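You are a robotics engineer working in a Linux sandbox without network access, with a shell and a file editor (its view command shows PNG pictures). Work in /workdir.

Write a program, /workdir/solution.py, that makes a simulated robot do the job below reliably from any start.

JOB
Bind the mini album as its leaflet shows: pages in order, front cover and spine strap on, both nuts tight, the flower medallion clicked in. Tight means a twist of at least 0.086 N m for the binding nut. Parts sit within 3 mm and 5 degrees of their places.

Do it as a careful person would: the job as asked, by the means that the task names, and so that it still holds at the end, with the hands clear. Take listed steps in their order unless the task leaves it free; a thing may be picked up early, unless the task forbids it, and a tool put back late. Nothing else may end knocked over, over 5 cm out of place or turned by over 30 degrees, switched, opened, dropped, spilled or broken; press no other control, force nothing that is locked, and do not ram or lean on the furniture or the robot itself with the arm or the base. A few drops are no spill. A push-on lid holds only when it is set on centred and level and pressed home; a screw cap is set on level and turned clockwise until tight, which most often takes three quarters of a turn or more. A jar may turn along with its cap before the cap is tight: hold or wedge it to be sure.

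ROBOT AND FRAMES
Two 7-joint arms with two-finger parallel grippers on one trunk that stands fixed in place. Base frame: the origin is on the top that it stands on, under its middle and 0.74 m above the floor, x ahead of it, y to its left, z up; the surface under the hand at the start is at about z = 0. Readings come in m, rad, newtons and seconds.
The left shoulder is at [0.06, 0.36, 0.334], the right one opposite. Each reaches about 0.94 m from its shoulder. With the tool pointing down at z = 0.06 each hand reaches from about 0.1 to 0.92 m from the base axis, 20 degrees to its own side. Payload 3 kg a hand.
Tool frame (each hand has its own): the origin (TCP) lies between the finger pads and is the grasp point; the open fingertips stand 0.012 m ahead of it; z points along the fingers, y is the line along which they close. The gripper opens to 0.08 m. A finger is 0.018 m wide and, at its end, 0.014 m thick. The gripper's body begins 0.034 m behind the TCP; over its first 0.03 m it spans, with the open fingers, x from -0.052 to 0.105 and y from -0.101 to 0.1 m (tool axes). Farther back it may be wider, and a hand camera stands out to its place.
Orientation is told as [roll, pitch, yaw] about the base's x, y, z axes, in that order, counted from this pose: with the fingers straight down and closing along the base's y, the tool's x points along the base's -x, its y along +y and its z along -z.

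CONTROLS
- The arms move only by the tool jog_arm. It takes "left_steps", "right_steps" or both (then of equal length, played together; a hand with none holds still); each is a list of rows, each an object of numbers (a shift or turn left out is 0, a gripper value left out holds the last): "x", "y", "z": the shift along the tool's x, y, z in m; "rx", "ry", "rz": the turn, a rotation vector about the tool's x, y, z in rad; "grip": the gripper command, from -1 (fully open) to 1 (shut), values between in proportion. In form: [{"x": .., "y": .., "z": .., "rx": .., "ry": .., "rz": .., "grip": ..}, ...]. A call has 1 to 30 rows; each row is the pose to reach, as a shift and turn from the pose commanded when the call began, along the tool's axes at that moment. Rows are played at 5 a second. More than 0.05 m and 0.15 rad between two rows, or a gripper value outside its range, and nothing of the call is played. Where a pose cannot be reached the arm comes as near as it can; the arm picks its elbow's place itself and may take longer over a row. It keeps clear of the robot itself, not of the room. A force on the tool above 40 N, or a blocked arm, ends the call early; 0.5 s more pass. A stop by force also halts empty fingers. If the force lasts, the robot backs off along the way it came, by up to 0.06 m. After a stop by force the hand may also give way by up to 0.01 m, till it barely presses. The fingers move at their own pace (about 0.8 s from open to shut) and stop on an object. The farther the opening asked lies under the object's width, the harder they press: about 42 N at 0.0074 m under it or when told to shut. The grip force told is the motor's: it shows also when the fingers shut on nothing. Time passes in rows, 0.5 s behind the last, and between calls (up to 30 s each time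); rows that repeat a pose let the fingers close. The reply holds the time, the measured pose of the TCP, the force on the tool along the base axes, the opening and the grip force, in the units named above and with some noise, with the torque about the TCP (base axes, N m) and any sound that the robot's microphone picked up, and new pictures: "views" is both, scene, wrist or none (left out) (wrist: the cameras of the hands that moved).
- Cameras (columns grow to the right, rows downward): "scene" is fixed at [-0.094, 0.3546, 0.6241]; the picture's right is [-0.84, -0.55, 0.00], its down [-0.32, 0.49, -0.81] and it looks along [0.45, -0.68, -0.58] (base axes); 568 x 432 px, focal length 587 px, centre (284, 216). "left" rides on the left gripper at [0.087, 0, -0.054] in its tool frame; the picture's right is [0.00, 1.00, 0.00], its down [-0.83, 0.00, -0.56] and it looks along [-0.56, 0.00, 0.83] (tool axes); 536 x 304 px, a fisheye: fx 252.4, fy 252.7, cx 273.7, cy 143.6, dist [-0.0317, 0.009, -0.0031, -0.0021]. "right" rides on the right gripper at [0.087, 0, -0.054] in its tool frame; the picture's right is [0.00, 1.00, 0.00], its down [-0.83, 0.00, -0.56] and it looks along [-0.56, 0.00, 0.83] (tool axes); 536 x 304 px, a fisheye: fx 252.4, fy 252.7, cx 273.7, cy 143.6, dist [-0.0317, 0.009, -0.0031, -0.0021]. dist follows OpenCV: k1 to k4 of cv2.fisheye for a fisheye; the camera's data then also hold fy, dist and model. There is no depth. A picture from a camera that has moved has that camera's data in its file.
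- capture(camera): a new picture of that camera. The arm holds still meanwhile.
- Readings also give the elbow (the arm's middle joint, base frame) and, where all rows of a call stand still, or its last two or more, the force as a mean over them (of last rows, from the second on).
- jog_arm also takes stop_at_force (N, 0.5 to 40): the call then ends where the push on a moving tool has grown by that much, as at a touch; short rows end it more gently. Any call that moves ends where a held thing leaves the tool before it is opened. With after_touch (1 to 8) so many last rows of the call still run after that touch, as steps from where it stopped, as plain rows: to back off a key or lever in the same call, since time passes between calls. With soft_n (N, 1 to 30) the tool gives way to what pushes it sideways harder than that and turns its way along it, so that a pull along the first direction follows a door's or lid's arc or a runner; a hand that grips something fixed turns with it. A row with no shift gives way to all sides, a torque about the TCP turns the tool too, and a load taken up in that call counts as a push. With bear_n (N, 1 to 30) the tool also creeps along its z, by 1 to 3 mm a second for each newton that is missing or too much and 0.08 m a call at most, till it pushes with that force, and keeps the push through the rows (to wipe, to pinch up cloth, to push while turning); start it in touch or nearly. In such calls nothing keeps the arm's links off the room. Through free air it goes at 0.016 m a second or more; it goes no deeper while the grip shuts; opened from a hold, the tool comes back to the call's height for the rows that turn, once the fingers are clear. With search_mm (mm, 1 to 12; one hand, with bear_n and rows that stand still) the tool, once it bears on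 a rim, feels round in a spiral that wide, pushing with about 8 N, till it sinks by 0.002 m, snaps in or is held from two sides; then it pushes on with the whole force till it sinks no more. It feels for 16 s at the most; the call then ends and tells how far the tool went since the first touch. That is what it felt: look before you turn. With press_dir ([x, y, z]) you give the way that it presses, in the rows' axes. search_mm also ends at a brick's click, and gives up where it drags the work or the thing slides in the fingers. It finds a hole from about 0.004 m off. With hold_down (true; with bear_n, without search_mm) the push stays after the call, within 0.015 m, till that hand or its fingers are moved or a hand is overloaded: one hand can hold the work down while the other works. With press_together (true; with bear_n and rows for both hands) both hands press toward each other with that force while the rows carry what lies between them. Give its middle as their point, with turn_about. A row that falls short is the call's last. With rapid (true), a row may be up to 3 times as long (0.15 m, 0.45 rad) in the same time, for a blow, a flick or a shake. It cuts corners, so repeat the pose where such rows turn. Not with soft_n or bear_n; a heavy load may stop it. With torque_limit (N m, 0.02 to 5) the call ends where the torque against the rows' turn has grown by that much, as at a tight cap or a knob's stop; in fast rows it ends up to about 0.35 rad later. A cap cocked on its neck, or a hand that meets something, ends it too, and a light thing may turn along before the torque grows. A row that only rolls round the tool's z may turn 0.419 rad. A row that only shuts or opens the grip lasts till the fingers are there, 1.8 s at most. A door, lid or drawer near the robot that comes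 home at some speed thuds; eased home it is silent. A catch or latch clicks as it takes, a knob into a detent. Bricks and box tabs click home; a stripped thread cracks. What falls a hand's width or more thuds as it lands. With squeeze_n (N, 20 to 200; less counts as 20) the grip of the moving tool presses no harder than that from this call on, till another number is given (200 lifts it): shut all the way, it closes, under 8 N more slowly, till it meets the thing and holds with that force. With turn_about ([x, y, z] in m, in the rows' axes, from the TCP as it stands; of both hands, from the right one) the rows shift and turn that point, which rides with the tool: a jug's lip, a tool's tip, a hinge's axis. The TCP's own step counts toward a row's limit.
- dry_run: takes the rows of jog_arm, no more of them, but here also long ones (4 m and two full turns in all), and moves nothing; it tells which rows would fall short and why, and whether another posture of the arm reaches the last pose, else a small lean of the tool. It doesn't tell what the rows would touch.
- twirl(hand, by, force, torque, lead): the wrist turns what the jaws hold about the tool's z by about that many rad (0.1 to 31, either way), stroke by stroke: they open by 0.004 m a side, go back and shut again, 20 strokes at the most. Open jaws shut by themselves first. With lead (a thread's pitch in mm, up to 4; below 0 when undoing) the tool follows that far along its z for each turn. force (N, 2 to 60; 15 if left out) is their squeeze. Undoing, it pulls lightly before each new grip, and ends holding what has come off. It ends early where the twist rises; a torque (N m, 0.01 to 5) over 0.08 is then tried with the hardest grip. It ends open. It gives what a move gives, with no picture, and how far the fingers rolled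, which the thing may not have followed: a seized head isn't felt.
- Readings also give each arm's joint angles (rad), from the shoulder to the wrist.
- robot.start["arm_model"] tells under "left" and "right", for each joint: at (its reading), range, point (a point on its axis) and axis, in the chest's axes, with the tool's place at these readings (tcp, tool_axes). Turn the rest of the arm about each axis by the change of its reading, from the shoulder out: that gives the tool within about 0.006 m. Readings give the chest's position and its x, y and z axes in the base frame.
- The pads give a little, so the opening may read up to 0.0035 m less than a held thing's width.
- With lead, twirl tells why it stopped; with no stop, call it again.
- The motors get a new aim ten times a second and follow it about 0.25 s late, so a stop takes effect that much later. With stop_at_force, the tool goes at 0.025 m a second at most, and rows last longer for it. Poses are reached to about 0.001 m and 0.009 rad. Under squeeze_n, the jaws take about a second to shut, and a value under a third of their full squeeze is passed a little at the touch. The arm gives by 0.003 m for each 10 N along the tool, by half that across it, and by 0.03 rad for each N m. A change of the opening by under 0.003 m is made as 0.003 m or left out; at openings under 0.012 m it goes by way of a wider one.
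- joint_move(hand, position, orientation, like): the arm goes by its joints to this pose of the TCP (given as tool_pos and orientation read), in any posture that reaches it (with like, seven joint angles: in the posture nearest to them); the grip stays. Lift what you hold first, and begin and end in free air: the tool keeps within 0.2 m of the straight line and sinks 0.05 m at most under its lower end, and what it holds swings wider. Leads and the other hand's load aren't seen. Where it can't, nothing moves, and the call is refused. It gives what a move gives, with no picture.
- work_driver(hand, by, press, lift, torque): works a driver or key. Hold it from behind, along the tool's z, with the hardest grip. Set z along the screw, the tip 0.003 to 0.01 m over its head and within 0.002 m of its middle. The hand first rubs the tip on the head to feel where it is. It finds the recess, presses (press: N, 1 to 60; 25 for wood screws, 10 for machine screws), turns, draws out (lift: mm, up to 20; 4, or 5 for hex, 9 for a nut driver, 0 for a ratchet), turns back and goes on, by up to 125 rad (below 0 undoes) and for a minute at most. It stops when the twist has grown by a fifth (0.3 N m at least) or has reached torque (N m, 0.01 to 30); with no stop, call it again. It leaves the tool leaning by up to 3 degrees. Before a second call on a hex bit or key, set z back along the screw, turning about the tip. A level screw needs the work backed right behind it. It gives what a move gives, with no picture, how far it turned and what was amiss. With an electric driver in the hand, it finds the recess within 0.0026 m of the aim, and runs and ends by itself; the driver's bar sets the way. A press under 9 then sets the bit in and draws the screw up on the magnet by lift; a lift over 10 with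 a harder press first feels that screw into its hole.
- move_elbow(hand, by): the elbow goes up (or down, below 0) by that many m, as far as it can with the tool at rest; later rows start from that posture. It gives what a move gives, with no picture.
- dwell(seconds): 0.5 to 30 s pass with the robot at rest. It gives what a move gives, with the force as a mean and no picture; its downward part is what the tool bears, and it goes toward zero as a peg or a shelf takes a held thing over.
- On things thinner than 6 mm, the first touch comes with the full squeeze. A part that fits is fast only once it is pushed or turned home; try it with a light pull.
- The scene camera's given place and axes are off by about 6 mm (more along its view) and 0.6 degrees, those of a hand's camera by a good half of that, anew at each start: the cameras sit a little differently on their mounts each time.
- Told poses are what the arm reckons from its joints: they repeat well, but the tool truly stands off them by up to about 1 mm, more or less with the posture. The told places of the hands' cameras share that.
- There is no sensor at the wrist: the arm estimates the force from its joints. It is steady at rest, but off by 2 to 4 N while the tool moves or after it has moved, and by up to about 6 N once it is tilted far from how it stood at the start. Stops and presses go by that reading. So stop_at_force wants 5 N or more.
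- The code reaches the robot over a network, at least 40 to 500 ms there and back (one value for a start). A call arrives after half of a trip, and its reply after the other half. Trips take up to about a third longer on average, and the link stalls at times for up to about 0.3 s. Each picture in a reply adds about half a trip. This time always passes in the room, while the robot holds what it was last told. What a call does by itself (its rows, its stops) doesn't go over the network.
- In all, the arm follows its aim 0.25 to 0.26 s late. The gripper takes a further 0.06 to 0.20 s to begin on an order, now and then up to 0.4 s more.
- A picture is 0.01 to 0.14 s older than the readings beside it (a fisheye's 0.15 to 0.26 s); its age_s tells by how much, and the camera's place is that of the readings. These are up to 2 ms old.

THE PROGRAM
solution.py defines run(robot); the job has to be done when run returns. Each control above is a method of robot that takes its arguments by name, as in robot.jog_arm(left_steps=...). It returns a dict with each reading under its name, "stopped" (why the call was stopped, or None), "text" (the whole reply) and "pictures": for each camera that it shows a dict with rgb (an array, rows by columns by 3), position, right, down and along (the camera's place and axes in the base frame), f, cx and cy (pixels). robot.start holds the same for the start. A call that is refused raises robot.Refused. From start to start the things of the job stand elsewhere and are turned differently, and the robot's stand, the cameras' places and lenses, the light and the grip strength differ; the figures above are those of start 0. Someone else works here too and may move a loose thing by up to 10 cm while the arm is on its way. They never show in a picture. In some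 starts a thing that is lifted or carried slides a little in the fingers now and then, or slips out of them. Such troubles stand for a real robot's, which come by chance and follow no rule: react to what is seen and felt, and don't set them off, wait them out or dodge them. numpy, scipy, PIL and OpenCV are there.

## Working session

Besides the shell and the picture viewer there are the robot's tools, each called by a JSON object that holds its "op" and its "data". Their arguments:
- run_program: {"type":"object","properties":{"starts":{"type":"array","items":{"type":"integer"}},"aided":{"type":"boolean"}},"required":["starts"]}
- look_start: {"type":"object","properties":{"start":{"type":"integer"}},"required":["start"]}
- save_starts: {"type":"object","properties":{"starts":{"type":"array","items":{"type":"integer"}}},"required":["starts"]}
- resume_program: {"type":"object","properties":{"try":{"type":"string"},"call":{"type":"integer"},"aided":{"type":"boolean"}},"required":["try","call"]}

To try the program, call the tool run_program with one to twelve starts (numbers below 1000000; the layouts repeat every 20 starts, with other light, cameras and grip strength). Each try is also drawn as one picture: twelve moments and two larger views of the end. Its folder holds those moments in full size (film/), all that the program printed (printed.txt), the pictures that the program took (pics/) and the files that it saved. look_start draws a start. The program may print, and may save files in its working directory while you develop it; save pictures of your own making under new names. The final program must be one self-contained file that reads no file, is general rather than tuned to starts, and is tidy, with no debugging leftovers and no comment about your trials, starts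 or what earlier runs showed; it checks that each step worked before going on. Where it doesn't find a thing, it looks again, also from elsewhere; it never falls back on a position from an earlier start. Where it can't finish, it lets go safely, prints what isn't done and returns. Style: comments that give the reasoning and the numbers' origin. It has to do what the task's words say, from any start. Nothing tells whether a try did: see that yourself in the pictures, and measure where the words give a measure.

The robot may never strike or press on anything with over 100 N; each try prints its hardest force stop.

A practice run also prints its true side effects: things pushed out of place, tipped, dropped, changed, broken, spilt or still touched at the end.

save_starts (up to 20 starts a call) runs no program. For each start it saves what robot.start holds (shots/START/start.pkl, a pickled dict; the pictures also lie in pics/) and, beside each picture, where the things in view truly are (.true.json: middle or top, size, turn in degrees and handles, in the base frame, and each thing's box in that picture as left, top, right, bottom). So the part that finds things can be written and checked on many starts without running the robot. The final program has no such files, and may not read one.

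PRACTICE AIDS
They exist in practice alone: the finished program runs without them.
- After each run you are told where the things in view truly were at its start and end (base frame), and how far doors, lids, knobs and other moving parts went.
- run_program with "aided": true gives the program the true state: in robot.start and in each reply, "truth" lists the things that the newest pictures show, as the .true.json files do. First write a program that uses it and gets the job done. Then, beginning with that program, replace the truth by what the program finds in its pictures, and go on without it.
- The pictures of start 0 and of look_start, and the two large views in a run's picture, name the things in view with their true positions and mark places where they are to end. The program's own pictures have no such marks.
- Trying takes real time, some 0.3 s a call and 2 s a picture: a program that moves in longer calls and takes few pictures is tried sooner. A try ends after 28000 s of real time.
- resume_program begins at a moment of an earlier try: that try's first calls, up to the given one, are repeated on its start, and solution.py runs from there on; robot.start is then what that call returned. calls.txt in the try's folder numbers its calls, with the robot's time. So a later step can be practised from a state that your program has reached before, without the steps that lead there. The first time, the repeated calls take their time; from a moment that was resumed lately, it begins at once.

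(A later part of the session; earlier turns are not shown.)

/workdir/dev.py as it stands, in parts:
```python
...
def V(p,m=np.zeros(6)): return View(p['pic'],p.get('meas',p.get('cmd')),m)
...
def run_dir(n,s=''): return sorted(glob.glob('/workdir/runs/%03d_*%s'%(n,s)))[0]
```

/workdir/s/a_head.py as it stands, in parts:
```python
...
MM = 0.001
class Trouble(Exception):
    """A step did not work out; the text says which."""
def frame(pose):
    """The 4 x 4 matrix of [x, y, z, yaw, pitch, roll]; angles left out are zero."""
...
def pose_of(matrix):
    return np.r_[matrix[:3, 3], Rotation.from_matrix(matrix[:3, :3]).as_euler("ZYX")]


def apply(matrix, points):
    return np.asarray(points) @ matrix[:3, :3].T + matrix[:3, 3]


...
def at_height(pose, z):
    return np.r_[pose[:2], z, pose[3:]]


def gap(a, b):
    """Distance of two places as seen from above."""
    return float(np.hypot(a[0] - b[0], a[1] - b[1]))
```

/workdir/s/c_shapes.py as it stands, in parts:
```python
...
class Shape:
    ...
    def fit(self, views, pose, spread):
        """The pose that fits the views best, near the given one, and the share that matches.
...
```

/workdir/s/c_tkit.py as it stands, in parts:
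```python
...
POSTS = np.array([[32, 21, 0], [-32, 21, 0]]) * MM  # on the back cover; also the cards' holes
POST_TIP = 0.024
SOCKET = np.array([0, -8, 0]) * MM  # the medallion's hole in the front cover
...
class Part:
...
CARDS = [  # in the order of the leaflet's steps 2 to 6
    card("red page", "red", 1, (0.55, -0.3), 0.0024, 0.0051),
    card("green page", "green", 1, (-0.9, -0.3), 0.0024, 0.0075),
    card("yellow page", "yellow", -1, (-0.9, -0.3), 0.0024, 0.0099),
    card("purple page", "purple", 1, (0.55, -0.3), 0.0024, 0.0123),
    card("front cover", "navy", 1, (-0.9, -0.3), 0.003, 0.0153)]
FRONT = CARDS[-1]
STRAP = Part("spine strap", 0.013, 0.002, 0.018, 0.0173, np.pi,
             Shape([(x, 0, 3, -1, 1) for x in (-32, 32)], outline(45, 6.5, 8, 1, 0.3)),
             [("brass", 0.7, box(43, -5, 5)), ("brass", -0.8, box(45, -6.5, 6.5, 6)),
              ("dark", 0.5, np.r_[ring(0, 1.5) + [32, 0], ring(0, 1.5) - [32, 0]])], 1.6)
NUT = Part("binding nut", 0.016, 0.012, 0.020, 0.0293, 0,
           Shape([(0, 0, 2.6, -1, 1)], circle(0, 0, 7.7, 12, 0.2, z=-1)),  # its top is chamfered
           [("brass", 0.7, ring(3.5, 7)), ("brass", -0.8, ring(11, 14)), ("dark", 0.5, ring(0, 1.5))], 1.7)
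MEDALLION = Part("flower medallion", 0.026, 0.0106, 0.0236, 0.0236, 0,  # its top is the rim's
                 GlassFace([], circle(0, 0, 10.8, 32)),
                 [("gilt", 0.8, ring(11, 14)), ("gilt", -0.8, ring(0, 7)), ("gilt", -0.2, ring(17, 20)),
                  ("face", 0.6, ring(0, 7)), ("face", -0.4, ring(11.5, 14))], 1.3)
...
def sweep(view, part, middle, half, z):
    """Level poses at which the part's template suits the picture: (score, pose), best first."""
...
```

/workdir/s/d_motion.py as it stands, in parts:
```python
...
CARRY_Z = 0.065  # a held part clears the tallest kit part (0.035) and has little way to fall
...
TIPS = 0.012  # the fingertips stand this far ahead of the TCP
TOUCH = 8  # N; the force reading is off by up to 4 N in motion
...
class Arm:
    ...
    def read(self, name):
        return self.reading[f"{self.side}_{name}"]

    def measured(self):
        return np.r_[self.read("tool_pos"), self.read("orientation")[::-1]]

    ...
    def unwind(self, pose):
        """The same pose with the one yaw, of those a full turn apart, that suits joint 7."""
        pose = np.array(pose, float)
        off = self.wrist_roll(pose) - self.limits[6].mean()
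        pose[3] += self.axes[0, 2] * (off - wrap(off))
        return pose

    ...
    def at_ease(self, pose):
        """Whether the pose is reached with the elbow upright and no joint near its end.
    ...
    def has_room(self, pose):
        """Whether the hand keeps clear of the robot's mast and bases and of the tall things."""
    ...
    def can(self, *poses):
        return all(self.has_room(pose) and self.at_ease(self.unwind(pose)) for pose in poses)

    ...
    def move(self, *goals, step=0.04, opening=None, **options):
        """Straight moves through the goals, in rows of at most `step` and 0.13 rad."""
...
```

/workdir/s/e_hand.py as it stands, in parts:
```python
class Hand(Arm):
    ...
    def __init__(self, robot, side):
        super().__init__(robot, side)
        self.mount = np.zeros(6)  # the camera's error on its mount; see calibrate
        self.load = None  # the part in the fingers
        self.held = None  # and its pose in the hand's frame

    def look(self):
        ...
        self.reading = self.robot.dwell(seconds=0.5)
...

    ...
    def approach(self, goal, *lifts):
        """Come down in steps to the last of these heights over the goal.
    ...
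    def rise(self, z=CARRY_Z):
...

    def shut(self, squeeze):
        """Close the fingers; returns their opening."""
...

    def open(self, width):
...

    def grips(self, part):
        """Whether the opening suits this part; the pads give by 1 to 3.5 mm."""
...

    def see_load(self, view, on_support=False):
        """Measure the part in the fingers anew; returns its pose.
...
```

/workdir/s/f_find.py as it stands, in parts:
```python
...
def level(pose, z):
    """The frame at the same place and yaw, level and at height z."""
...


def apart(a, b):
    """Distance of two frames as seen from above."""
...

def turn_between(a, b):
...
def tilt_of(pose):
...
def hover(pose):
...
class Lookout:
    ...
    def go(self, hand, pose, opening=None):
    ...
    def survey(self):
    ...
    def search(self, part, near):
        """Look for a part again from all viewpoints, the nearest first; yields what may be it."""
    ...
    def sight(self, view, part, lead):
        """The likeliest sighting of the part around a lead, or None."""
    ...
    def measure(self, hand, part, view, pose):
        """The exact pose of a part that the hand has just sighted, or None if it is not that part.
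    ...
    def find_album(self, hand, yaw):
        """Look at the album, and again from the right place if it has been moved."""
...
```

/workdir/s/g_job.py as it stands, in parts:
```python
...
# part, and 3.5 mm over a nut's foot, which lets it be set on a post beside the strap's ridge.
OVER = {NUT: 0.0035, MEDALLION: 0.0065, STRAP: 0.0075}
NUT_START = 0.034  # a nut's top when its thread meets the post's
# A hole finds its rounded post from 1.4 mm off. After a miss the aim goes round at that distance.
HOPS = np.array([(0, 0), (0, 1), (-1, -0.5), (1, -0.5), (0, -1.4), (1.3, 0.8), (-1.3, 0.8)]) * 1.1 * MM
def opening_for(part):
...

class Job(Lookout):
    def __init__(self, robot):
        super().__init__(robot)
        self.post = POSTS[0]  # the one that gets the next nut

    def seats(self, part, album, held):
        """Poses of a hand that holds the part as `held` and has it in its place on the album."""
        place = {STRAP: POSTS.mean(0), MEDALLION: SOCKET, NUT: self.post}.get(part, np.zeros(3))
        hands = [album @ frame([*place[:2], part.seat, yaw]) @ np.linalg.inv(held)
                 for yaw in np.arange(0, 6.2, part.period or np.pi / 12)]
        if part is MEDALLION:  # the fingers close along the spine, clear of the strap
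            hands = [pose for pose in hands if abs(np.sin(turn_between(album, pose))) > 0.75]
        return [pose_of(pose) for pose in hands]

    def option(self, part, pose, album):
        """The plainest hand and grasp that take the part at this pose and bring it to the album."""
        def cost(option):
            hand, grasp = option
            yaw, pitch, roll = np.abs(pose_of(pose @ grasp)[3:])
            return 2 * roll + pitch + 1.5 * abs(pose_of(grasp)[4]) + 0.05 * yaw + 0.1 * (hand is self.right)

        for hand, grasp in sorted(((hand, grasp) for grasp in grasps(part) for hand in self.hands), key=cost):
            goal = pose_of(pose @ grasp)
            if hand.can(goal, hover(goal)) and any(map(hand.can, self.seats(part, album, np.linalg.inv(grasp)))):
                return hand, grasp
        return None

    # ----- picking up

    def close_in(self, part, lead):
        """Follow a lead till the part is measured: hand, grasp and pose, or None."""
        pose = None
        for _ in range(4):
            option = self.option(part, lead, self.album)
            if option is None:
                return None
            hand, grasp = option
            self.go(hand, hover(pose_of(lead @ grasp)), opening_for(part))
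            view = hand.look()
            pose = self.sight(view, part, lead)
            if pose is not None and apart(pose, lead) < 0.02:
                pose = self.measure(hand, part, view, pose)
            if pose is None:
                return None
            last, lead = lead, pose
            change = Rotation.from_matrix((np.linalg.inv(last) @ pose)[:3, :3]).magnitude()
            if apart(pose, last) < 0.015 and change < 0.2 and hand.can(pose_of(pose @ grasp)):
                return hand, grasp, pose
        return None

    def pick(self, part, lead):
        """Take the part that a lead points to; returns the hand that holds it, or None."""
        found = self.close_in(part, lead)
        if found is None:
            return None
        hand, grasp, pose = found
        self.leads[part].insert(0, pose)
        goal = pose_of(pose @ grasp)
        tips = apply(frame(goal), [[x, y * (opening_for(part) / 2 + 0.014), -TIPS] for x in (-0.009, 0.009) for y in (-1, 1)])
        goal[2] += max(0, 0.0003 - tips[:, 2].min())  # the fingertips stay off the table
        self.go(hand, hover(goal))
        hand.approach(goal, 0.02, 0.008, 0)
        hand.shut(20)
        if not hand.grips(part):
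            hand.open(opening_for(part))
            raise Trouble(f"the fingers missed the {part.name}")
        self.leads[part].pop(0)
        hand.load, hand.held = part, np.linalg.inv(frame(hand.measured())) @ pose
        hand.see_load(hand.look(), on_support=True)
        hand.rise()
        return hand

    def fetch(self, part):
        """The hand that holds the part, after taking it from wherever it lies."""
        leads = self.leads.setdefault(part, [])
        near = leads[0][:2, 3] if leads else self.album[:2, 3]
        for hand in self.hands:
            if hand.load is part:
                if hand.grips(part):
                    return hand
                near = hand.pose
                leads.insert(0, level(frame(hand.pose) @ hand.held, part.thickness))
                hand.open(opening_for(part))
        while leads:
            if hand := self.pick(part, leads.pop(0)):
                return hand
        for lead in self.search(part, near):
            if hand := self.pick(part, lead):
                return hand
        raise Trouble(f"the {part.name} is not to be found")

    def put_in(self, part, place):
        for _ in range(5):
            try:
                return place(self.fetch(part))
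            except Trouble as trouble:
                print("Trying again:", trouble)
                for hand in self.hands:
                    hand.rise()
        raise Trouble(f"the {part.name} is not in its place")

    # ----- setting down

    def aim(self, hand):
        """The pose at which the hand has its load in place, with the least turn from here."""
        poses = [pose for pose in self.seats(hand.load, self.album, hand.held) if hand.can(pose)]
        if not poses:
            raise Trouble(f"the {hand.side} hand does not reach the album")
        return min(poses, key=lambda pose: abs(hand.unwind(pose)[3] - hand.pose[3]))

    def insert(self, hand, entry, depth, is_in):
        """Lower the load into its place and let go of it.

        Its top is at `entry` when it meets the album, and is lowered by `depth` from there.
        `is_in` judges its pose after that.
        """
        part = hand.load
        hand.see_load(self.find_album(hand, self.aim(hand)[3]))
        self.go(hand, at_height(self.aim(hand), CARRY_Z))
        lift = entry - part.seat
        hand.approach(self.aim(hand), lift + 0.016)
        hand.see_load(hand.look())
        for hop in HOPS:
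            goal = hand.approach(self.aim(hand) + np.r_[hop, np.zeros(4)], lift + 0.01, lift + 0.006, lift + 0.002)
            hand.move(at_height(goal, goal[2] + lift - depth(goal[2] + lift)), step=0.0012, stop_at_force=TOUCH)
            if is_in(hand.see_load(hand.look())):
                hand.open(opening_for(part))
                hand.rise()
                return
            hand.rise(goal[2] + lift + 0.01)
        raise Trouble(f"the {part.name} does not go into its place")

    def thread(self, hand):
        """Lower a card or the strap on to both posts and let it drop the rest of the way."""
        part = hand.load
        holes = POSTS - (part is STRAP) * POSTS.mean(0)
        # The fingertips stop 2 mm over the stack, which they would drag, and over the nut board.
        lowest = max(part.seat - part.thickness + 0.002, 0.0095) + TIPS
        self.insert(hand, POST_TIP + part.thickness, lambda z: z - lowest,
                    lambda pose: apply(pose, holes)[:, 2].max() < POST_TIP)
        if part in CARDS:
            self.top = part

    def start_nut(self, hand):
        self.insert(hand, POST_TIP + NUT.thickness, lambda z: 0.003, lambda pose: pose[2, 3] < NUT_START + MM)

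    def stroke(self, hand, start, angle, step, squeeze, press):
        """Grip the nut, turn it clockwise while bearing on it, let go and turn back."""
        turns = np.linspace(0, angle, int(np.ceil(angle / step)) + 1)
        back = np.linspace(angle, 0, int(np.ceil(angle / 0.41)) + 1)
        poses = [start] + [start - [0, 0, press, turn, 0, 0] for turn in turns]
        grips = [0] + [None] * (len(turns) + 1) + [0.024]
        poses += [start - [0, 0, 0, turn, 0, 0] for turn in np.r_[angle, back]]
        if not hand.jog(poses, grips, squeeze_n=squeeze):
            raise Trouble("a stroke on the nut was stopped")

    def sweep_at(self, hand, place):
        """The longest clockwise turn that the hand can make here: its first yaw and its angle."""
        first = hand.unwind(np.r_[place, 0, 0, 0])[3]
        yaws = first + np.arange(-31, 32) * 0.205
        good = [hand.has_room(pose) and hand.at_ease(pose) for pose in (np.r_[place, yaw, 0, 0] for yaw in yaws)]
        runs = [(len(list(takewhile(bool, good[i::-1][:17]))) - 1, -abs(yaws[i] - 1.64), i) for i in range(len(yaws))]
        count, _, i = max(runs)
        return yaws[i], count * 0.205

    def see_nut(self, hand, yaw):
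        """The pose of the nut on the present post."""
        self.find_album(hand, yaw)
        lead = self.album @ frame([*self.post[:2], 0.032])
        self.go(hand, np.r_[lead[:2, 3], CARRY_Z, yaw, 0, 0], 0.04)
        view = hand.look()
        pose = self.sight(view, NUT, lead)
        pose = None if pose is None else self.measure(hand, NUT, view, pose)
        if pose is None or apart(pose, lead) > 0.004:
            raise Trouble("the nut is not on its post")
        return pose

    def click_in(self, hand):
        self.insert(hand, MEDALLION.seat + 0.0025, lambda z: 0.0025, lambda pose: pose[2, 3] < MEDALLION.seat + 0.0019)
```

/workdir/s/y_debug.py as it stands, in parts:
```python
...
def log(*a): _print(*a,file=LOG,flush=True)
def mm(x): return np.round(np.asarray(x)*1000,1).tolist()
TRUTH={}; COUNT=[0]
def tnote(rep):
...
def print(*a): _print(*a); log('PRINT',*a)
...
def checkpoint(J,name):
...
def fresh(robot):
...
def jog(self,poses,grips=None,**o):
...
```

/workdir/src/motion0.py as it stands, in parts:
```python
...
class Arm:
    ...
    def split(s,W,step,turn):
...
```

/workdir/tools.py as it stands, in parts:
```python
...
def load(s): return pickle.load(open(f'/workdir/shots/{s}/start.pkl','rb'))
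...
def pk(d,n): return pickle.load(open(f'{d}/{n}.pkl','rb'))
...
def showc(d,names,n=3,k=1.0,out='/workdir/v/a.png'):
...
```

View /workdir/v/a.png

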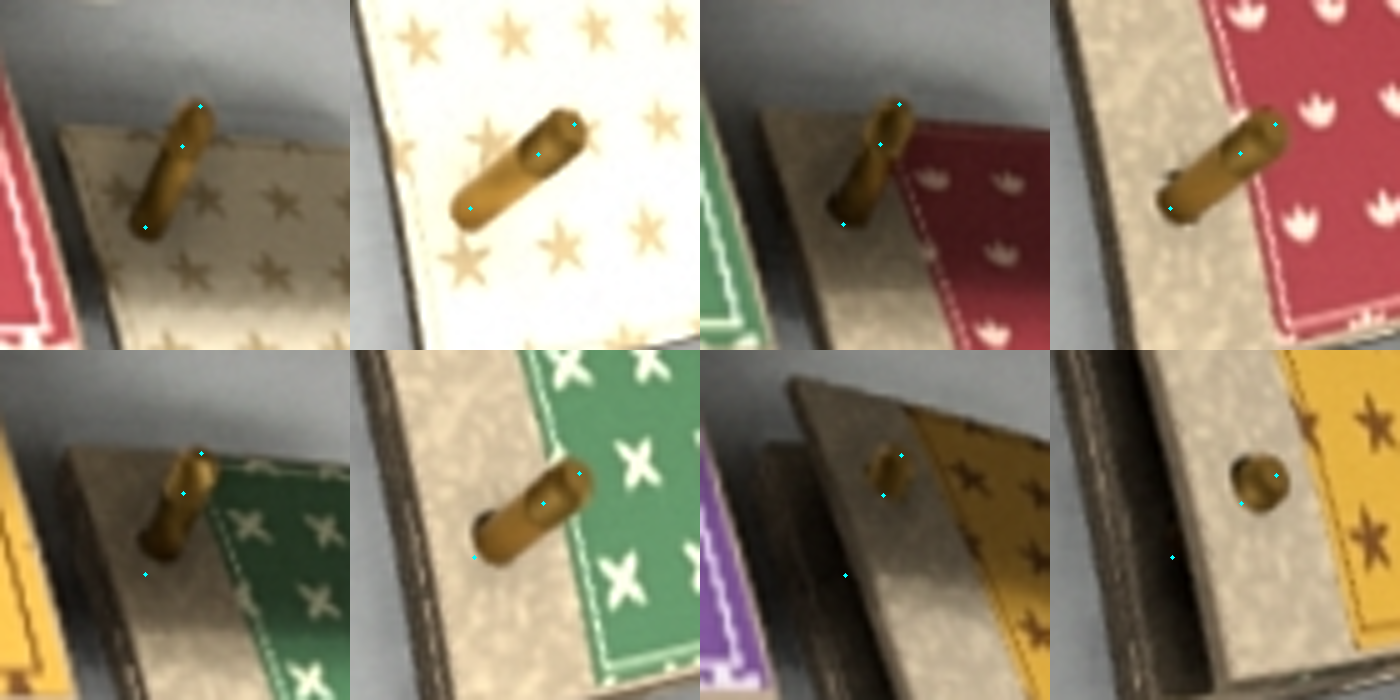

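```bash
cd /workdir && grep -n -i "strap" runs/028_start30/log.txt | cut -c1-250; grep -n -B3 -A3 "JOG False" runs/028_start30/log.txt | cut -c1-250 | head -60; ls runs/028_start30 | head -80
```

```text
20:spine strap [[262.1, -23.5, 18.0, 370.9], [408.2, -312.9, 18.0, 3134.5], [277.4, -17.5, 18.0, 355.6], [248.7, -29.4, 18.0, 381.8]]
122:close_look spine strap [262.2, -23.1, 18.0, 363.6, 0.0, 0.0] ('T', [263.0, -23.0, 21.0], 367, 0, [16.0, 25.0])
124:see_load spine strap held [-0.1, 0.6, -8.2, -0.9, -1.2, 1.9] at [262.1, -22.8, 18.0, 365.1, -1.2, -0.1] share 1.00 ('T', [263.0, -23.0, 21.0], 367, 0, [16.0, 25.0])
126:see_load spine strap held [-0.1, 0.5, -8.0, -4.1, -20.6, 1.8] at [279.0, -171.7, 56.4, 24.1, -22.6, -7.2] share 0.90 ('T', [279.0, -172.0, 59.0], 35, 0, [54.0, 64.0])
129:see_load spine strap held [-0.3, 0.6, -9.0, -3.8, -65.8, 1.7] at [258.5, -151.8, 40.5, 16.0, -47.8, -9.4] share 0.90 ('T', [259.0, -152.0, 44.0], 17, 1, [39.0, 49.0])
131:see_load spine strap held [-0.5, 0.3, -7.5, 1.3, 13.8, 1.4] at [258.9, -152.7, 21.9, 20.2, 76.8, -3.6] share 0.95 ('T', [260.0, -153.0, 24.0], 17, 3, [17.0, 31.0])
132:PRINT Trying again: the spine strap missed the posts
134:see_load spine strap held [-0.4, 0.4, -7.6, -4.6, -25.6, 1.3] at [278.5, -172.2, 57.0, 16.7, -27.7, -10.7] share 0.90 ('T', [279.0, -173.0, 59.0], 17, 1, [54.0, 64.0])
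137:see_load spine strap held [-0.6, 0.4, -7.4, -2.5, -18.3, 1.3] at [258.4, -151.6, 41.6, 11.6, 4.7, -8.8] share 0.90 ('T', [259.0, -152.0, 44.0], 17, 1, [39.0, 49.0])
139:see_load spine strap held [-0.5, 0.5, -7.4, -1.6, -15.3, 1.3] at [260.0, -152.1, 21.6, 3.4, 4.7, 1.2] share 0.90 ('T', [261.0, -153.0, 24.0], 0, 0, [19.0, 28.0])
30-see_album [258.9, -168.9, 26.1] share 0.93 ('T', [259.0, -169.0, 12.0], 35, 0, [0.0, 24.0])
31-  v015 t143 left [255.0, -169.7, 49.0, 30.0, 7.0, 1.0] q3 0.63 open 0.057 F [2.5, -2.2, 0.5]
32-see_load red page held [3.5, 0.5, -6.8, -3.1, -3.6, 1.2] at [258.4, -169.1, 42.2, 26.9, 3.4, 2.2] share 0.97 ('T', [258.0, -169.0, 41.0], 35, 0, [40.0, 43.0])
33:  JOG False stopped in row 4 (left hand): the force on the tool changed by as much as was asked; the commanded pose now lies on the row's line, as far along as the tool got [256.0, -169.4, 21.5, 26.7, 3.3, -3.9] [256.1, -170.1, 32.3, 30.0, 0.0, 5.
34-  v016 t149 left [256.1, -170.1, 32.4, 30.0, 0.0, 5.0] q3 0.59 open 0.057 F [0.4, 1.4, 0.1]
35-see_load red page held [3.4, 0.4, -6.6, -3.8, 0.8, 2.2] at [259.5, -169.5, 25.8, 26.2, 0.9, 7.2] share 0.97 ('T', [259.0, -170.0, 25.0], 35, 0, [23.0, 26.0])
36-PRINT Trying again: the red page missed the posts
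--
39-see_album [259.1, -169.2, 26.2] share 0.90 ('T', [259.0, -169.0, 12.0], 35, 0, [0.0, 24.0])
40-  v018 t159 left [255.0, -169.0, 52.8, 31.0, -28.0, -7.0] q3 0.60 open 0.057 F [1.8, -0.7, 0.6]
41-see_load red page held [3.4, 0.3, -10.6, -3.5, 32.2, 0.2] at [258.7, -168.6, 42.3, 27.3, 4.2, -6.7] share 0.97 ('T', [259.0, -169.0, 41.0], 35, 0, [40.0, 43.0])
42:  JOG False stopped in row 10 (left hand): the force on the tool changed by as much as was asked; the commanded pose now lies on the row's line, as far along as the tool got [255.0, -170.2, 21.5, 36.6, -34.8, 5.8] [255.1, -170.2, 30.2, 29.0, -32.0
43-  v019 t166 left [255.1, -170.0, 30.1, 29.0, -35.0, 0.0] q3 0.55 open 0.057 F [0.2, -0.9, -0.4]
44-see_load red page held [3.4, 0.4, -10.5, -2.9, 31.3, 4.7] at [258.9, -169.4, 19.7, 26.1, -3.7, 4.8] share 0.97 ('T', [259.0, -170.0, 19.0], 35, 0, [17.0, 20.0])
45-CHECKPOINT red 170.8
--
59-close_look yellow page [408.8, -245.0, 18.5, -3.8, 0.0, 0.0] ('T', [409.0, -245.0, 17.0], 0, 0, [16.0, 19.0])
60-  v026 t217 left [404.9, -245.2, 25.9, -2.0, 9.0, 4.0] q3 0.55 open 0.057 F [-0.3, -1.1, 0.2]
61-see_load yellow page held [4.0, 0.5, -7.3, -2.3, -11.8, -6.2] at [408.8, -244.7, 18.6, -4.3, -2.7, -2.2] share 0.97 ('T', [408.0, -245.0, 18.0], 0, 0, [16.0, 19.0])
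62:  JOG False stopped in row 5 (left hand): the held thing left the tool; the commanded pose is now the measured one [276.3, -78.9, 65.0, 30.0, 0.0, 0.0] [328.2, -145.7, 64.7, 0.0, 2.0, 0.0] ['stopped in row 5 (left hand): the held thing left the to
63-PRINT Trying again: the left hand did not get to [0.28, -0.08, 0.06, 0.03]
64-  v027 t228 left [328.2, -145.8, 64.7, 0.0, 2.0, 0.0] q3 0.62 open 0.0716 F [1.4, -0.1, -0.2]
65-close_look yellow page False 
--
73-see_album [259.2, -170.2, 27.5] share 1.00 ('T', [259.0, -170.0, 12.0], 35, 0, [0.0, 24.0])
74-  v032 t259 left [255.5, -171.0, 51.3, 28.0, 206.0, -2.0] q3 0.75 open 0.057 F [-0.3, -1.8, 0.4]
75-see_load yellow page held [5.2, 0.5, -7.7, -2.0, -206.5, 3.3] at [259.0, -170.4, 42.7, 26.5, -0.5, 0.9] share 0.95 ('T', [259.0, -170.0, 4.0], 35, 0, [3.0, 5.0])
76:  JOG False stopped in row 5 (left hand): the force on the tool changed by as much as was asked; the commanded pose now lies on the row's line, as far along as the tool got [255.8, -170.6, 21.5, 31.4, 203.0, -4.7] [256.2, -170.8, 34.6, 28.0, 212.0
77-  v033 t265 left [256.2, -170.9, 34.6, 28.0, 212.0, -7.0] q3 0.72 open 0.057 F [0.1, -0.9, 1.1]
78-see_load yellow page held [5.2, 0.4, -7.5, -2.1, -210.5, 2.3] at [259.7, -170.4, 26.2, 27.4, 1.5, -5.0] share 1.00 ('T', [260.0, -171.0, 25.0], 35, 0, [24.0, 26.0])
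79-PRINT Trying again: the yellow page missed the posts
--
82-see_album [259.3, -170.3, 26.3] share 0.97 ('T', [259.0, -170.0, 12.0], 35, 0, [0.0, 24.0])
83-  v035 t276 left [255.6, -170.3, 51.3, 26.0, 206.0, -5.0] q3 0.74 open 0.057 F [2.3, -0.3, 0.2]
84-see_load yellow page held [5.2, 0.5, -7.7, -1.0, -210.0, 1.1] at [259.1, -169.8, 42.7, 26.1, -4.0, -4.0] share 0.95 ('T', [259.0, -170.0, 4.0], 35, 0, [3.0, 6.0])
85:  JOG False stopped in row 5 (left hand): the force on the tool changed by as much as was asked; the commanded pose now lies on the row's line, as far along as the tool got [256.2, -170.3, 21.5, 26.3, 214.1, -4.8] [255.8, -171.4, 34.2, 30.0, 209.0
86-  v036 t281 left [255.8, -171.4, 34.1, 28.0, 206.0, 0.0] q3 0.70 open 0.057 F [-0.4, -0.7, -1.4]
87-see_load yellow page held [5.2, 0.4, -7.7, -1.8, -210.5, 1.0] at [259.3, -170.9, 25.5, 26.2, -4.5, 0.6] share 0.97 ('T', [259.0, -171.0, 4.0], 35, 0, [3.0, 6.0])
88-PRINT Trying again: the yellow page missed the posts
--
367-close_look flower medallion False 
368-  v186 t1249 left [292.7, -66.2, 72.3, 128.0, 1.0, -14.0] q3 0.76 open 0.04 F [0.7, -1.4, 1.5]
369-close_look flower medallion False 
370:  JOG False None [400.0, 359.9, 500.0, 0.0, 0.0, 0.0] [398.8, 365.8, 493.5, 4.0, 2.0, -15.0] []
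371-PRINT Skipping a viewpoint: the right hand did not get to [0.33, -0.05, 0.19, 0.0]
372-  v187 t1261 right [299.5, -33.2, 189.7, 1396.0, 201.0, 0.0] q3 0.99 open 0.08 F [1.3, 0.2, -2.0]
373-  v188 t1267 right [329.5, -273.5, 200.3, 2.0, 497.0, 2.0] q3 0.64 open 0.08 F [1.5, 0.7, -1.8]
calls.txt
cp_front.json
cp_green.json
cp_nut0.json
cp_nut1.json
cp_purple.json
cp_red.json
cp_screwed0.json
cp_screwed1.json
cp_spine.json
cp_survey.json
cp_yellow.json
film
film.png
log.txt
pics
printed.txt
solution.py
v001.pkl
v002.pkl
v003.pkl
v004.pkl
v005.pkl
v006.pkl
v007.pkl
v008.pkl
v009.pkl
v010.pkl
v011.pkl
v012.pkl
v013.pkl
v014.pkl
v015.pkl
v016.pkl
v017.pkl
v018.pkl
v019.pkl
v020.pkl
v021.pkl
v022.pkl
v023.pkl
v024.pkl
v025.pkl
v026.pkl
v027.pkl
v028.pkl
v029.pkl
v030.pkl
v031.pkl
v032.pkl
v033.pkl
v034.pkl
v035.pkl
v036.pkl
v037.pkl
v038.pkl
v039.pkl
v040.pkl
v041.pkl
v042.pkl
v043.pkl
v044.pkl
v045.pkl
v046.pkl
v047.pkl
v048.pkl
v049.pkl
v050.pkl
v051.pkl
v052.pkl
v053.pkl
v054.pkl
v055.pkl
v056.pkl
v057.pkl
v058.pkl
v059.pkl
v060.pkl
v061.pkl
v062.pkl
```

```bash
cd /workdir && sed -n 118,146p runs/028_start30/log.txt | cut -c1-120; cat > t21.py <<'X'
from dev import *
import sys
d=run_dir(28)
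showc(d,sys.argv[1:],2,1.4)
X
python t21.py v053 v054 v057 v062
```

```text
  v049 t365 left [255.8, -173.9, 27.0, 16.0, -2.0, 5.0] q3 0.56 open 0.057 F [-0.7, -0.8, 3.9]
see_load front cover held [3.4, 0.3, -6.7, 0.3, -12.6, -2.6] at [259.2, -173.5, 20.3, 16.3, -14.6, 2.4] share 0.91 ('T',
CHECKPOINT front 369.7
  v050 t375 left [261.7, -23.1, 64.1, 367.0, 0.0, -8.0] q3 0.49 open 0.027 F [-0.4, -2.4, 0.2]
close_look spine strap [262.2, -23.1, 18.0, 363.6, 0.0, 0.0] ('T', [263.0, -23.0, 21.0], 367, 0, [16.0, 25.0])
  v051 t382 left [262.4, -23.3, 26.2, 366.0, 0.0, -2.0] q3 0.31 open 0.0121 F [0.1, -0.3, -0.7]
see_load spine strap held [-0.1, 0.6, -8.2, -0.9, -1.2, 1.9] at [262.1, -22.8, 18.0, 365.1, -1.2, -0.1] share 1.00 ('T',
  v052 t388 left [279.1, -172.1, 64.4, 28.0, -2.0, -9.0] q3 0.41 open 0.0121 F [1.9, -0.3, -0.2]
see_load spine strap held [-0.1, 0.5, -8.0, -4.1, -20.6, 1.8] at [279.0, -171.7, 56.4, 24.1, -22.6, -7.2] share 0.90 ('T
see_album [259.1, -172.9, 16.5] share 0.72 ('T', [259.0, -173.0, 12.0], 17, 0, [0.0, 24.0])
  v053 t393 left [259.0, -152.3, 49.5, 19.0, 18.0, -11.0] q3 0.41 open 0.0121 F [-0.1, 0.6, 0.7]
see_load spine strap held [-0.3, 0.6, -9.0, -3.8, -65.8, 1.7] at [258.5, -151.8, 40.5, 16.0, -47.8, -9.4] share 0.90 ('T
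  v054 t399 left [259.9, -152.9, 29.4, 19.0, 63.0, -5.0] q3 0.41 open 0.0121 F [-1.3, -0.4, -0.6]
see_load spine strap held [-0.5, 0.3, -7.5, 1.3, 13.8, 1.4] at [258.9, -152.7, 21.9, 20.2, 76.8, -3.6] share 0.95 ('T', 
PRINT Trying again: the spine strap missed the posts
  v055 t405 left [278.9, -172.5, 64.6, 21.0, -2.0, -12.0] q3 0.40 open 0.0121 F [0.6, -0.6, 1.7]
see_load spine strap held [-0.4, 0.4, -7.6, -4.6, -25.6, 1.3] at [278.5, -172.2, 57.0, 16.7, -27.7, -10.7] share 0.90 ('
see_album [259.5, -172.9, 6.9] share 0.56 ('T', [260.0, -173.0, 12.0], 17, 0, [0.0, 24.0])
  v056 t410 left [259.2, -151.9, 49.0, 14.0, 23.0, -10.0] q3 0.42 open 0.0121 F [0.4, -0.5, 0.3]
see_load spine strap held [-0.6, 0.4, -7.4, -2.5, -18.3, 1.3] at [258.4, -151.6, 41.6, 11.6, 4.7, -8.8] share 0.90 ('T',
  v057 t416 left [260.6, -152.6, 29.0, 5.0, 20.0, 0.0] q3 0.39 open 0.0121 F [1.6, -0.3, 2.6]
see_load spine strap held [-0.5, 0.5, -7.4, -1.6, -15.3, 1.3] at [260.0, -152.1, 21.6, 3.4, 4.7, 1.2] share 0.90 ('T', [
CHECKPOINT spine 421.2
  v058 t428 left [239.7, -333.7, 66.4, -2093.0, -260.0, 7.0] q3 0.81 open 0.0301 F [0.9, 1.4, -0.9]
close_look binding nut [240.5, -333.6, 20.0, -0.0, 0.0, 0.0] ('T', [240.0, -334.0, 14.0], -2601, 0, [8.0, 20.0])
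  v059 t435 left [240.9, -333.5, 25.6, -2100.0, -255.0, -2.0] q3 0.77 open 0.0152 F [2.3, -0.9, 1.1]
see_load binding nut held [-2.4, -0.3, -8.3, 2085.9, -129.4, 220.4] at [240.8, -333.2, 17.0, -0.0, 0.1, 0.0] share 0.54 
  v060 t441 left [249.6, -189.9, 65.0, -2093.0, -11.0, 5.0] q3 0.80 open 0.0152 F [1.2, 0.3, 1.1]
see_load binding nut held [-2.4, -0.3, -8.3, 2085.9, -129.3, 220.5] at [250.5, -187.8, 56.7, -5.5, -128.3, 208.4] share 
```

View /workdir/v/a.png

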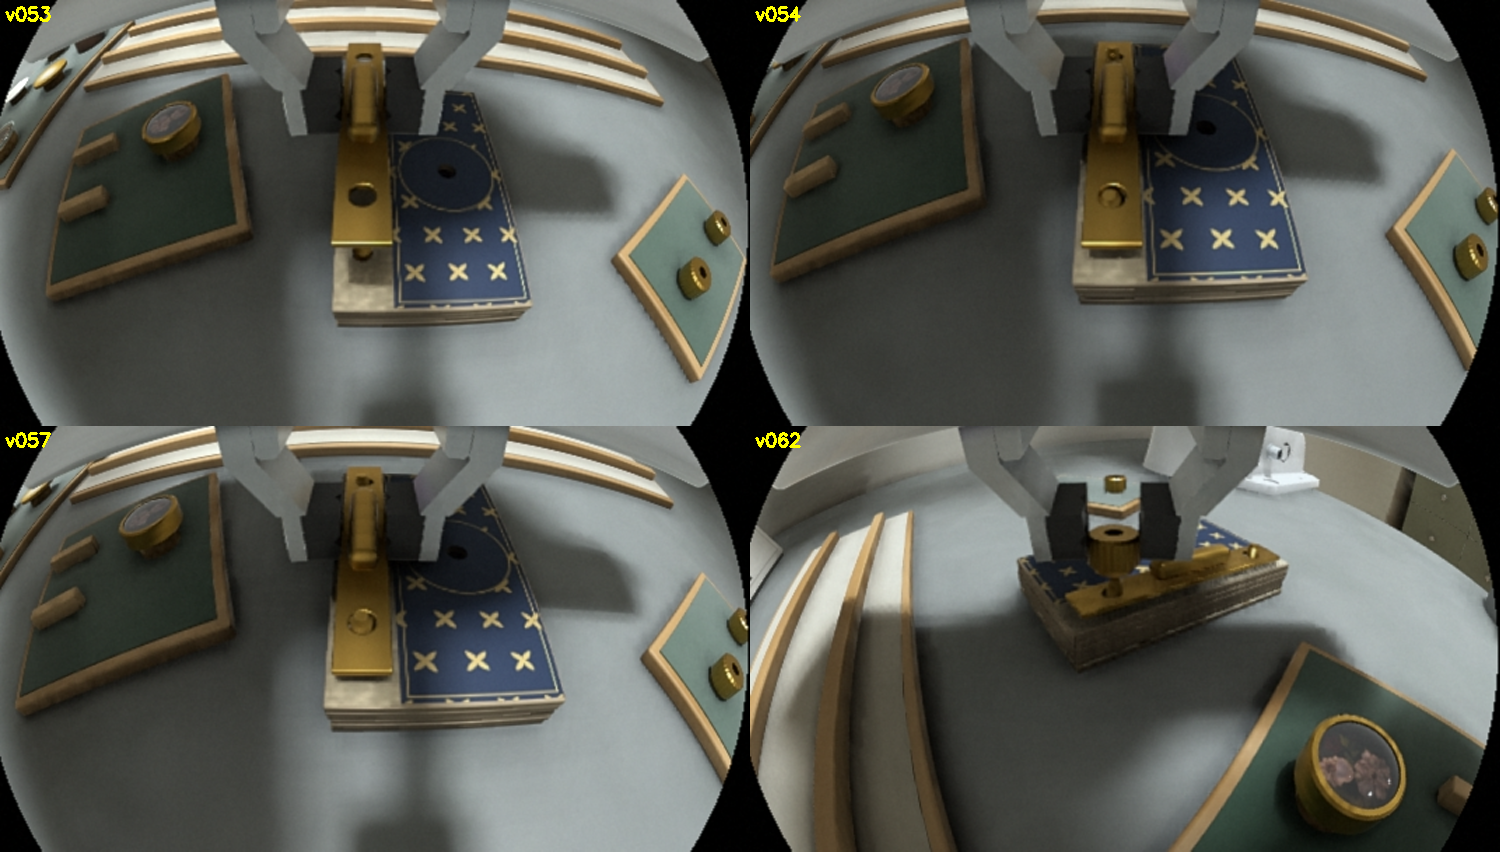

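```bash
cd /workdir && cp -r s s_old1
python - <<'X'
import re
s=open('s/g_job.py').read()
head=s[:s.index("class Job(Lookout):")]
head=head.replace('''OVER = {NUT: 0.0035, MEDALLION: 0.0065, STRAP: 0.0075}
NUT_START = 0.034  # a nut's top when its thread meets the post's
''','''OVER = {NUT: 0.0035, MEDALLION: 0.0065, STRAP: 0.0132}
PLAY = {NUT: 0.0047, MEDALLION: 0.001}  # how far over its seat a part stands before it is fastened
SHOULDER = 0.0173  # where a post's thin thread ends on its 4 mm shank
# The fingers straddle the strap within 0.62 rad; beyond that they would meet its ridge.
SECTOR = 0.5
TURN_Z = 0.034  # the TCP while a nut is turned: fingertips 5 mm over the strap
''')
body='''class Job(Lookout):
    def __init__(self, robot):
        super().__init__(robot)
        self.post = POSTS[0]  # the one that gets the next nut

    def place_of(self, part, album):
        spot = {STRAP: POSTS.mean(0), MEDALLION: SOCKET, NUT: self.post}.get(part, np.zeros(3))
        return album @ frame([*spot[:2], part.seat])

    def in_place(self, part, pose):
        """Whether a part sits on the album. One that lies beside the posts is over 8 mm off."""
        place = self.place_of(part, self.album)
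        return (apart(pose, place) < 0.007 and tilt_of(pose) < 0.13
                and -0.0017 < pose[2, 3] - part.seat < PLAY.get(part, 0) + 0.0017)

    def seats(self, part, album, held):
        """Poses of a hand that holds the part as `held` and has it in its place on the album."""
        hands = [self.place_of(part, album) @ frame([0, 0, 0, yaw]) @ np.linalg.inv(held)
                 for yaw in np.arange(0, 6.2, part.period or np.pi / 12)]
        if part is MEDALLION:  # the fingers close along the spine, clear of the strap
            hands = [pose for pose in hands if abs(np.sin(turn_between(album, pose))) > 0.75]
        return [pose_of(pose) for pose in hands]

    def option(self, part, pose, album):
        """The plainest hand and grasp that take the part at this pose and bring it to the album."""
        def cost(option):
            hand, grasp = option
            yaw, pitch, roll = np.abs(pose_of(pose @ grasp)[3:])
            return 2 * roll + pitch + 1.5 * abs(pose_of(grasp)[4]) + 0.05 * yaw + 0.1 * (hand is self.right)

        for hand, grasp in sorted(((hand, grasp) for grasp in grasps(part) for hand in self.hands), key=cost):
            goal = pose_of(pose @ grasp)
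            if hand.can(goal, hover(goal)) and any(map(hand.can, self.seats(part, album, np.linalg.inv(grasp)))):
                return hand, grasp
        return None

    def upright(self, part, album, sector):
        """A hand and its pose upright over the part's place, free to turn by `sector` each way."""
        poses = [pose_of(self.place_of(part, album) @ frame([0, 0, 0, yaw])) for yaw in (0, np.pi)]
        for hand in self.hands:
            for pose in sorted(poses, key=lambda pose: abs(pose[3])):
                ends = [hand.unwind(pose) + [0, 0, 0, turn, 0, 0] for turn in (-sector, 0, sector)]
                if all(hand.has_room(end) and hand.at_ease(end) for end in ends):
                    return hand, ends[1]
        raise Trouble(f"no hand reaches the place of the {part.name}")

    # ----- picking up

    def close_in(self, part, lead):
        """Follow a lead till the part is measured: hand, grasp and pose, or None."""
        for _ in range(4):
            option = self.option(part, lead, self.album)
            if option is None:
                return None
            hand, grasp = option
            self.go(hand, hover(pose_of(lead @ grasp)), opening_for(part))
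            view = hand.look()
            pose = self.sight(view, part, lead)
            if pose is not None and apart(pose, lead) < 0.02:
                pose = self.measure(hand, part, view, pose)
            if pose is None:
                return None
            last, lead = lead, pose
            change = Rotation.from_matrix((np.linalg.inv(last) @ pose)[:3, :3]).magnitude()
            if apart(pose, last) < 0.015 and change < 0.2 and hand.can(pose_of(pose @ grasp)):
                return hand, grasp, pose
        return None

    def find(self, part):
        """Hand, grasp and pose for the part, wherever it lies now."""
        leads = self.leads.setdefault(part, [])
        near = (leads[0] if leads else self.album)[:2, 3]
        while leads:
            found = self.close_in(part, leads[0])
            if found:
                leads[0] = found[2]
                return found
            leads.pop(0)
        for lead in self.search(part, near):
            found = self.close_in(part, lead)
            if found:
                leads.insert(0, found[2])
                return found
        raise Trouble(f"the {part.name} is not to be found")

    def pick(self, part, hand, grasp, pose):
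        goal = pose_of(pose @ grasp)
        tips = [[x, y * (opening_for(part) / 2 + 0.014), -TIPS] for x in (-0.009, 0.009) for y in (-1, 1)]
        goal[2] += max(0, 0.0003 - apply(frame(goal), tips)[:, 2].min())  # they stay off the table
        self.go(hand, hover(goal))
        hand.approach(goal, 0.02, 0.008, 0)
        hand.shut(20)
        if not hand.grips(part):
            hand.open(opening_for(part))
            raise Trouble(f"the fingers missed the {part.name}")
        self.leads[part].pop(0)
        hand.load, hand.held, hand.origin = part, np.linalg.inv(frame(hand.measured())) @ pose, hand.pose
        hand.see_load(hand.look(), on_support=True)
        hand.rise()

    def let_go(self, hand, z):
        """Open the fingers, and note that their load should now lie under them at height z."""
        part = hand.load
        self.leads[part].insert(0, level(frame(hand.measured()) @ hand.held, z))
        hand.open(opening_for(part))
        hand.rise()

    def put_in(self, part, place, fasten=None):
        """Go on from wherever the part is till it is seen in its place, then fasten it."""
        for _ in range(9):
            try:
                hand = next((hand for hand in self.hands if hand.load is part), None)
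                if hand is None:
                    hand, grasp, pose = self.find(part)
                    if self.in_place(part, pose):
                        if fasten:
                            fasten(pose)
                        self.leads[part].pop(0)
                        return
                    self.pick(part, hand, grasp, pose)
                place(hand)
            except Trouble as trouble:
                print("Trying again:", trouble)
                for hand in self.hands:
                    if hand.load and not hand.grips(hand.load):
                        self.let_go(hand, hand.load.thickness)
                    hand.rise()
        raise Trouble(f"the {part.name} is not in its place")

    # ----- setting down

    def aim(self, hand):
        """The pose at which the hand has its load in place, with the least turn from here."""
        poses = [pose for pose in self.seats(hand.load, self.album, hand.held) if hand.can(pose)]
        if not poses:
            raise Trouble(f"the {hand.side} hand does not reach the album")
        return min(poses, key=lambda pose: abs(hand.unwind(pose)[3] - hand.pose[3]))

    def insert(self, hand, entry, depth, is_in):
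        """Lower the load till it has entered its place.

        Its top is at `entry` when it meets the album, and is lowered by `depth` from there.
        `is_in` judges its pose after that.
        """
        part = hand.load
        hand.see_load(self.find_album(hand, self.aim(hand)[3]))
        self.go(hand, at_height(self.aim(hand), CARRY_Z))
        lift = entry - part.seat
        hand.approach(self.aim(hand), lift + 0.016)
        hand.see_load(hand.look())
        for hop in HOPS:
            goal = hand.approach(self.aim(hand) + np.r_[hop, np.zeros(4)], lift + 0.01, lift + 0.006, lift + 0.002)
            hand.move(at_height(goal, goal[2] + lift - depth), step=0.0012, stop_at_force=TOUCH)
            if is_in(hand.see_load(hand.look())):
                return
            hand.rise(goal[2] + lift + 0.01)
        raise Trouble(f"the {part.name} does not go into its place")

    def thread(self, hand):
        """Lower a card or the strap on to both posts and let it drop the last millimetres."""
        part = hand.load
        holes = POSTS - (part is STRAP) * POSTS.mean(0) - [0, 0, part.thickness]

        def height(pose):
            return apply(pose, holes)[:, 2].max()

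        self.insert(hand, POST_TIP + part.thickness, 0.005, lambda pose: height(pose) < POST_TIP - 0.0025)
        for _ in range(4):
            # A hole that is off by over 0.8 mm catches on the shoulder. Circling inward from the
            # thread's play of 1.3 mm draws the light album to the middle of the holes.
            seat = self.aim(hand)
            middle = at_height(hand.pose, seat[2] + SHOULDER + 0.002 + part.thickness - part.seat)
            circles = [middle + np.r_[np.cos(k * np.pi / 4), np.sin(k * np.pi / 4), np.zeros(4)] * radius
                       for k, radius in enumerate(np.linspace(0.002, 0.0006, 24))]
            hand.jog([middle] + circles + [middle], stop_at_force=TOUCH)
            # The fingertips stop 1.2 mm over the stack, which they would drag, and the nut board.
            lowest = max(seat[2] + 0.0005, max(part.seat - part.thickness, 0.008) + 0.0012 + TIPS)
            hand.move(at_height(middle, lowest), step=0.0012, stop_at_force=TOUCH)
            pose = hand.see_load(hand.look())
            if height(pose) < SHOULDER - 0.0007:
                self.let_go(hand, part.seat)
                return
        raise Trouble(f"the {part.name} sticks on the posts")

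    def stack(self, card):
        def note(pose):
            self.album, self.top = level(pose, 0), card
        self.put_in(card, self.thread, note)

    def start_nut(self, hand):
        standing = NUT.seat + PLAY[NUT]
        self.insert(hand, POST_TIP + NUT.thickness, 0.003, lambda pose: pose[2, 3] < standing + MM)
        self.let_go(hand, standing)

    def start_medallion(self, hand):
        standing = MEDALLION.seat + PLAY[MEDALLION]
        self.insert(hand, MEDALLION.seat + 0.0025, 0.0025, lambda pose: pose[2, 3] < standing + 0.0009)
        self.let_go(hand, standing)

    # ----- fastening

    def click(self, pose):
        """Press the medallion home with the fingertips; the pads would slip at the 22 N it takes."""
        hand, over = self.upright(MEDALLION, self.album, 0)
        over = np.r_[pose[:2, 3], MEDALLION.seat + TIPS, over[3:]]
        self.go(hand, hover(over), 0.004)
        over = hand.approach(over, 0.015, 0.008)
        hand.move(at_height(over, over[2] - 0.012), step=0.001, stop_at_force=32)
        heard = "snap" in hand.reading["text"]
        hand.rise()
        if not heard:
            raise Trouble("the medallion did not click")
'''
open('s/g_job.py','w').write(head+body)
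s=open('s/c_tkit.py').read()
s=s.replace('STRAP = Part("spine strap", 0.013,','STRAP = Part("spine strap", 0.008,')
open('s/c_tkit.py','w').write(s)
s=open('s/e_hand.py').read()
s=s.replace('''        self.held = None  # and its pose in the hand's frame
''','''        self.held = None  # its pose in the hand's frame
        self.origin = None  # and the hand's pose when it took the part
''')
open('s/e_hand.py','w').write(s)
X
cat > s/z_1.py <<'X'

def strokes(J,n):
    robot=J.robot
    hand,mid=J.upright(NUT,J.album,SECTOR)
    J.find_album(hand,mid[3]); hand,mid=J.upright(NUT,J.album,SECTOR)
    J.go(hand,at_height(mid,CARRY_Z),.024)
    mid=hand.approach(at_height(mid,TURN_Z),.015,.006,0)
    P=lambda turn,down=0: mid+[0,0,-down,turn,0,0]
    hand.jog([P(SECTOR/2),P(SECTOR)])
    for i in range(n):
        press=.006
        hand.jog([P(SECTOR),P(SECTOR,press)]+[P(t,press) for t in np.linspace(SECTOR,-SECTOR,5)[1:]]+[P(-SECTOR,press)]*2,[0],squeeze_n=200)
        a=(mm(hand.measured()[2]),hand.read('opening'),hand.read('contact_force')[2],hand.read('moment')[2],hand.read('finger_force'))
        hand.jog([P(-SECTOR)]*3,[None,.024]); b=(hand.read('contact_force')[2],hand.read('moment')[2])
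        hand.jog([P(t) for t in np.linspace(-SECTOR,SECTOR,4)[1:]])
        if i%2 or n<5:
            tnote(robot.capture(camera=hand.side)); t=min(TRUTH['binding nut'],key=lambda t:gap(t['centre'],mid)); c=(TRUTH['album back cover'][0]['yaw'],t['yaw'],t['centre'][2])
        else: c=''
        log('S',a,b,c)
    hand.jog([P(SECTOR/2),P(0)]); hand.rise()
def run(robot):
    J=fresh(robot); t=time.time(); J.survey(); log('cpu',time.time()-t)
    for p,l in J.leads.items(): log(p.name,[mm(pose_of(x)[:4]) for x in l])
    checkpoint(J,'survey')
    for part in CARDS:
        J.stack(part); checkpoint(J,part.name.split()[0])
    J.put_in(STRAP,J.thread); checkpoint(J,'strap')
    for i in (0,1):
        J.post=POSTS[i]
        J.put_in(NUT,J.start_nut); checkpoint(J,'nut%d'%i)
        for n in (10,10,10,10,4): strokes(J,n); checkpoint(J,'n%d_%d'%(i,COUNT[0]))
        J.bound.append(J.post)
    checkpoint(J,'screwed')
    J.put_in(MEDALLION,J.start_medallion,J.click); checkpoint(J,'medallion')
X
cat > t22.py <<'X'
from dev import *
d=run_dir(28)
for n in ['v060','v061','v063','v064','v065','v066','v067']:
    p=pk(d,n); v=V(p,p['mount'])
    T=[t for t in p['truth'] if t['name']=='spine strap']
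    if not T: continue
    t=T[0]; L=frame([*t['centre'][:2],.0173,np.radians(t['yaw']+90)])
    print(n,p['meas']*1000,t['centre'],[(round(s,2),round(STRAP.shape.fit([v],g,[.005,.005,1e-5,.1,1e-5,1e-5])[1],2),(pose_of(g)[:2]*1000).round()) for s,g in sweep(v,STRAP,L[:2,3],(.1,.1),.0173)][:2], STRAP.shape.fit([v],L,[.005,.005,1e-5,.1,1e-5,1e-5])[1])
X
python t22.py; cat lay.py
```

```text
v060 [  249.6  -189.9    65.  -2093.    -11.      5. ] [0.261, -0.153, 0.022] [(np.float32(0.83), np.float64(0.8), array([ 264., -153.])), (np.float32(0.8), np.float64(0.8), array([ 264., -153.]))] 0.85
v061 [  291.9  -152.     60.3 -2088.   -260.      7. ] [0.261, -0.153, 0.022] [(np.float32(0.76), np.float64(0.6), array([ 259., -156.])), (np.float32(0.73), np.float64(0.5), array([ 275., -155.]))] 0.55
v063 [  250.4  -190.3    65.1 -2091.     -7.     10. ] [0.261, -0.153, 0.022] [(np.float32(0.83), np.float64(0.65), array([ 263., -154.])), (np.float32(0.83), np.float64(0.7), array([ 263., -155.]))] 0.7
v064 [  291.7  -152.1    60.4 -2091.   -262.      4. ] [0.261, -0.153, 0.022] [(np.float32(0.75), np.float64(0.45), array([ 275., -154.])), (np.float32(0.74), np.float64(0.45), array([ 262., -153.]))] 0.6
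v065 [  292.1  -151.8    41.6 -2089.   -249.      0. ] [0.26, -0.153, 0.021] [(np.float32(0.83), np.float64(0.75), array([ 260., -154.])), (np.float32(0.79), np.float64(0.8), array([ 259., -153.]))] 0.75
v066 [  291.7  -151.7    63.9 -2091.   -249.      0. ] [0.26, -0.153, 0.02] [(np.float32(0.83), np.float64(0.6), array([ 261., -152.])), (np.float32(0.69), np.float64(0.45), array([ 249., -161.]))] 0.7
v067 [ 291.5 -152.1   64.1  614.     9.    -2. ] [0.265, -0.137, 0.02] [(np.float32(0.94), np.float64(0.65), array([ 264., -138.])), (np.float32(0.79), np.float64(0.35), array([357., -98.]))] 0.65
from tools import *
for s in range(20):
    T=truth(s); o=f'L{s:2d}'
    def g(n): return [t for t in T if t['name']==n]
    for n,k in (('album back cover','B'),('album front cover','F'),('binding nut','N'),('spine strap','S'),('flower medallion','M')):
        seen=[]
        for t in g(n):
            c=t['centre']
            if any(np.hypot(c[0]-q[0],c[1]-q[1])<.004 for q in seen): continue
            seen.append(c)
            o+=f" {k}({c[0]:.3f},{c[1]:.3f}"+(f",{(t['yaw']+90+180)%360-180:.0f})" if k in 'BFS' else ')')
    print(o)
```

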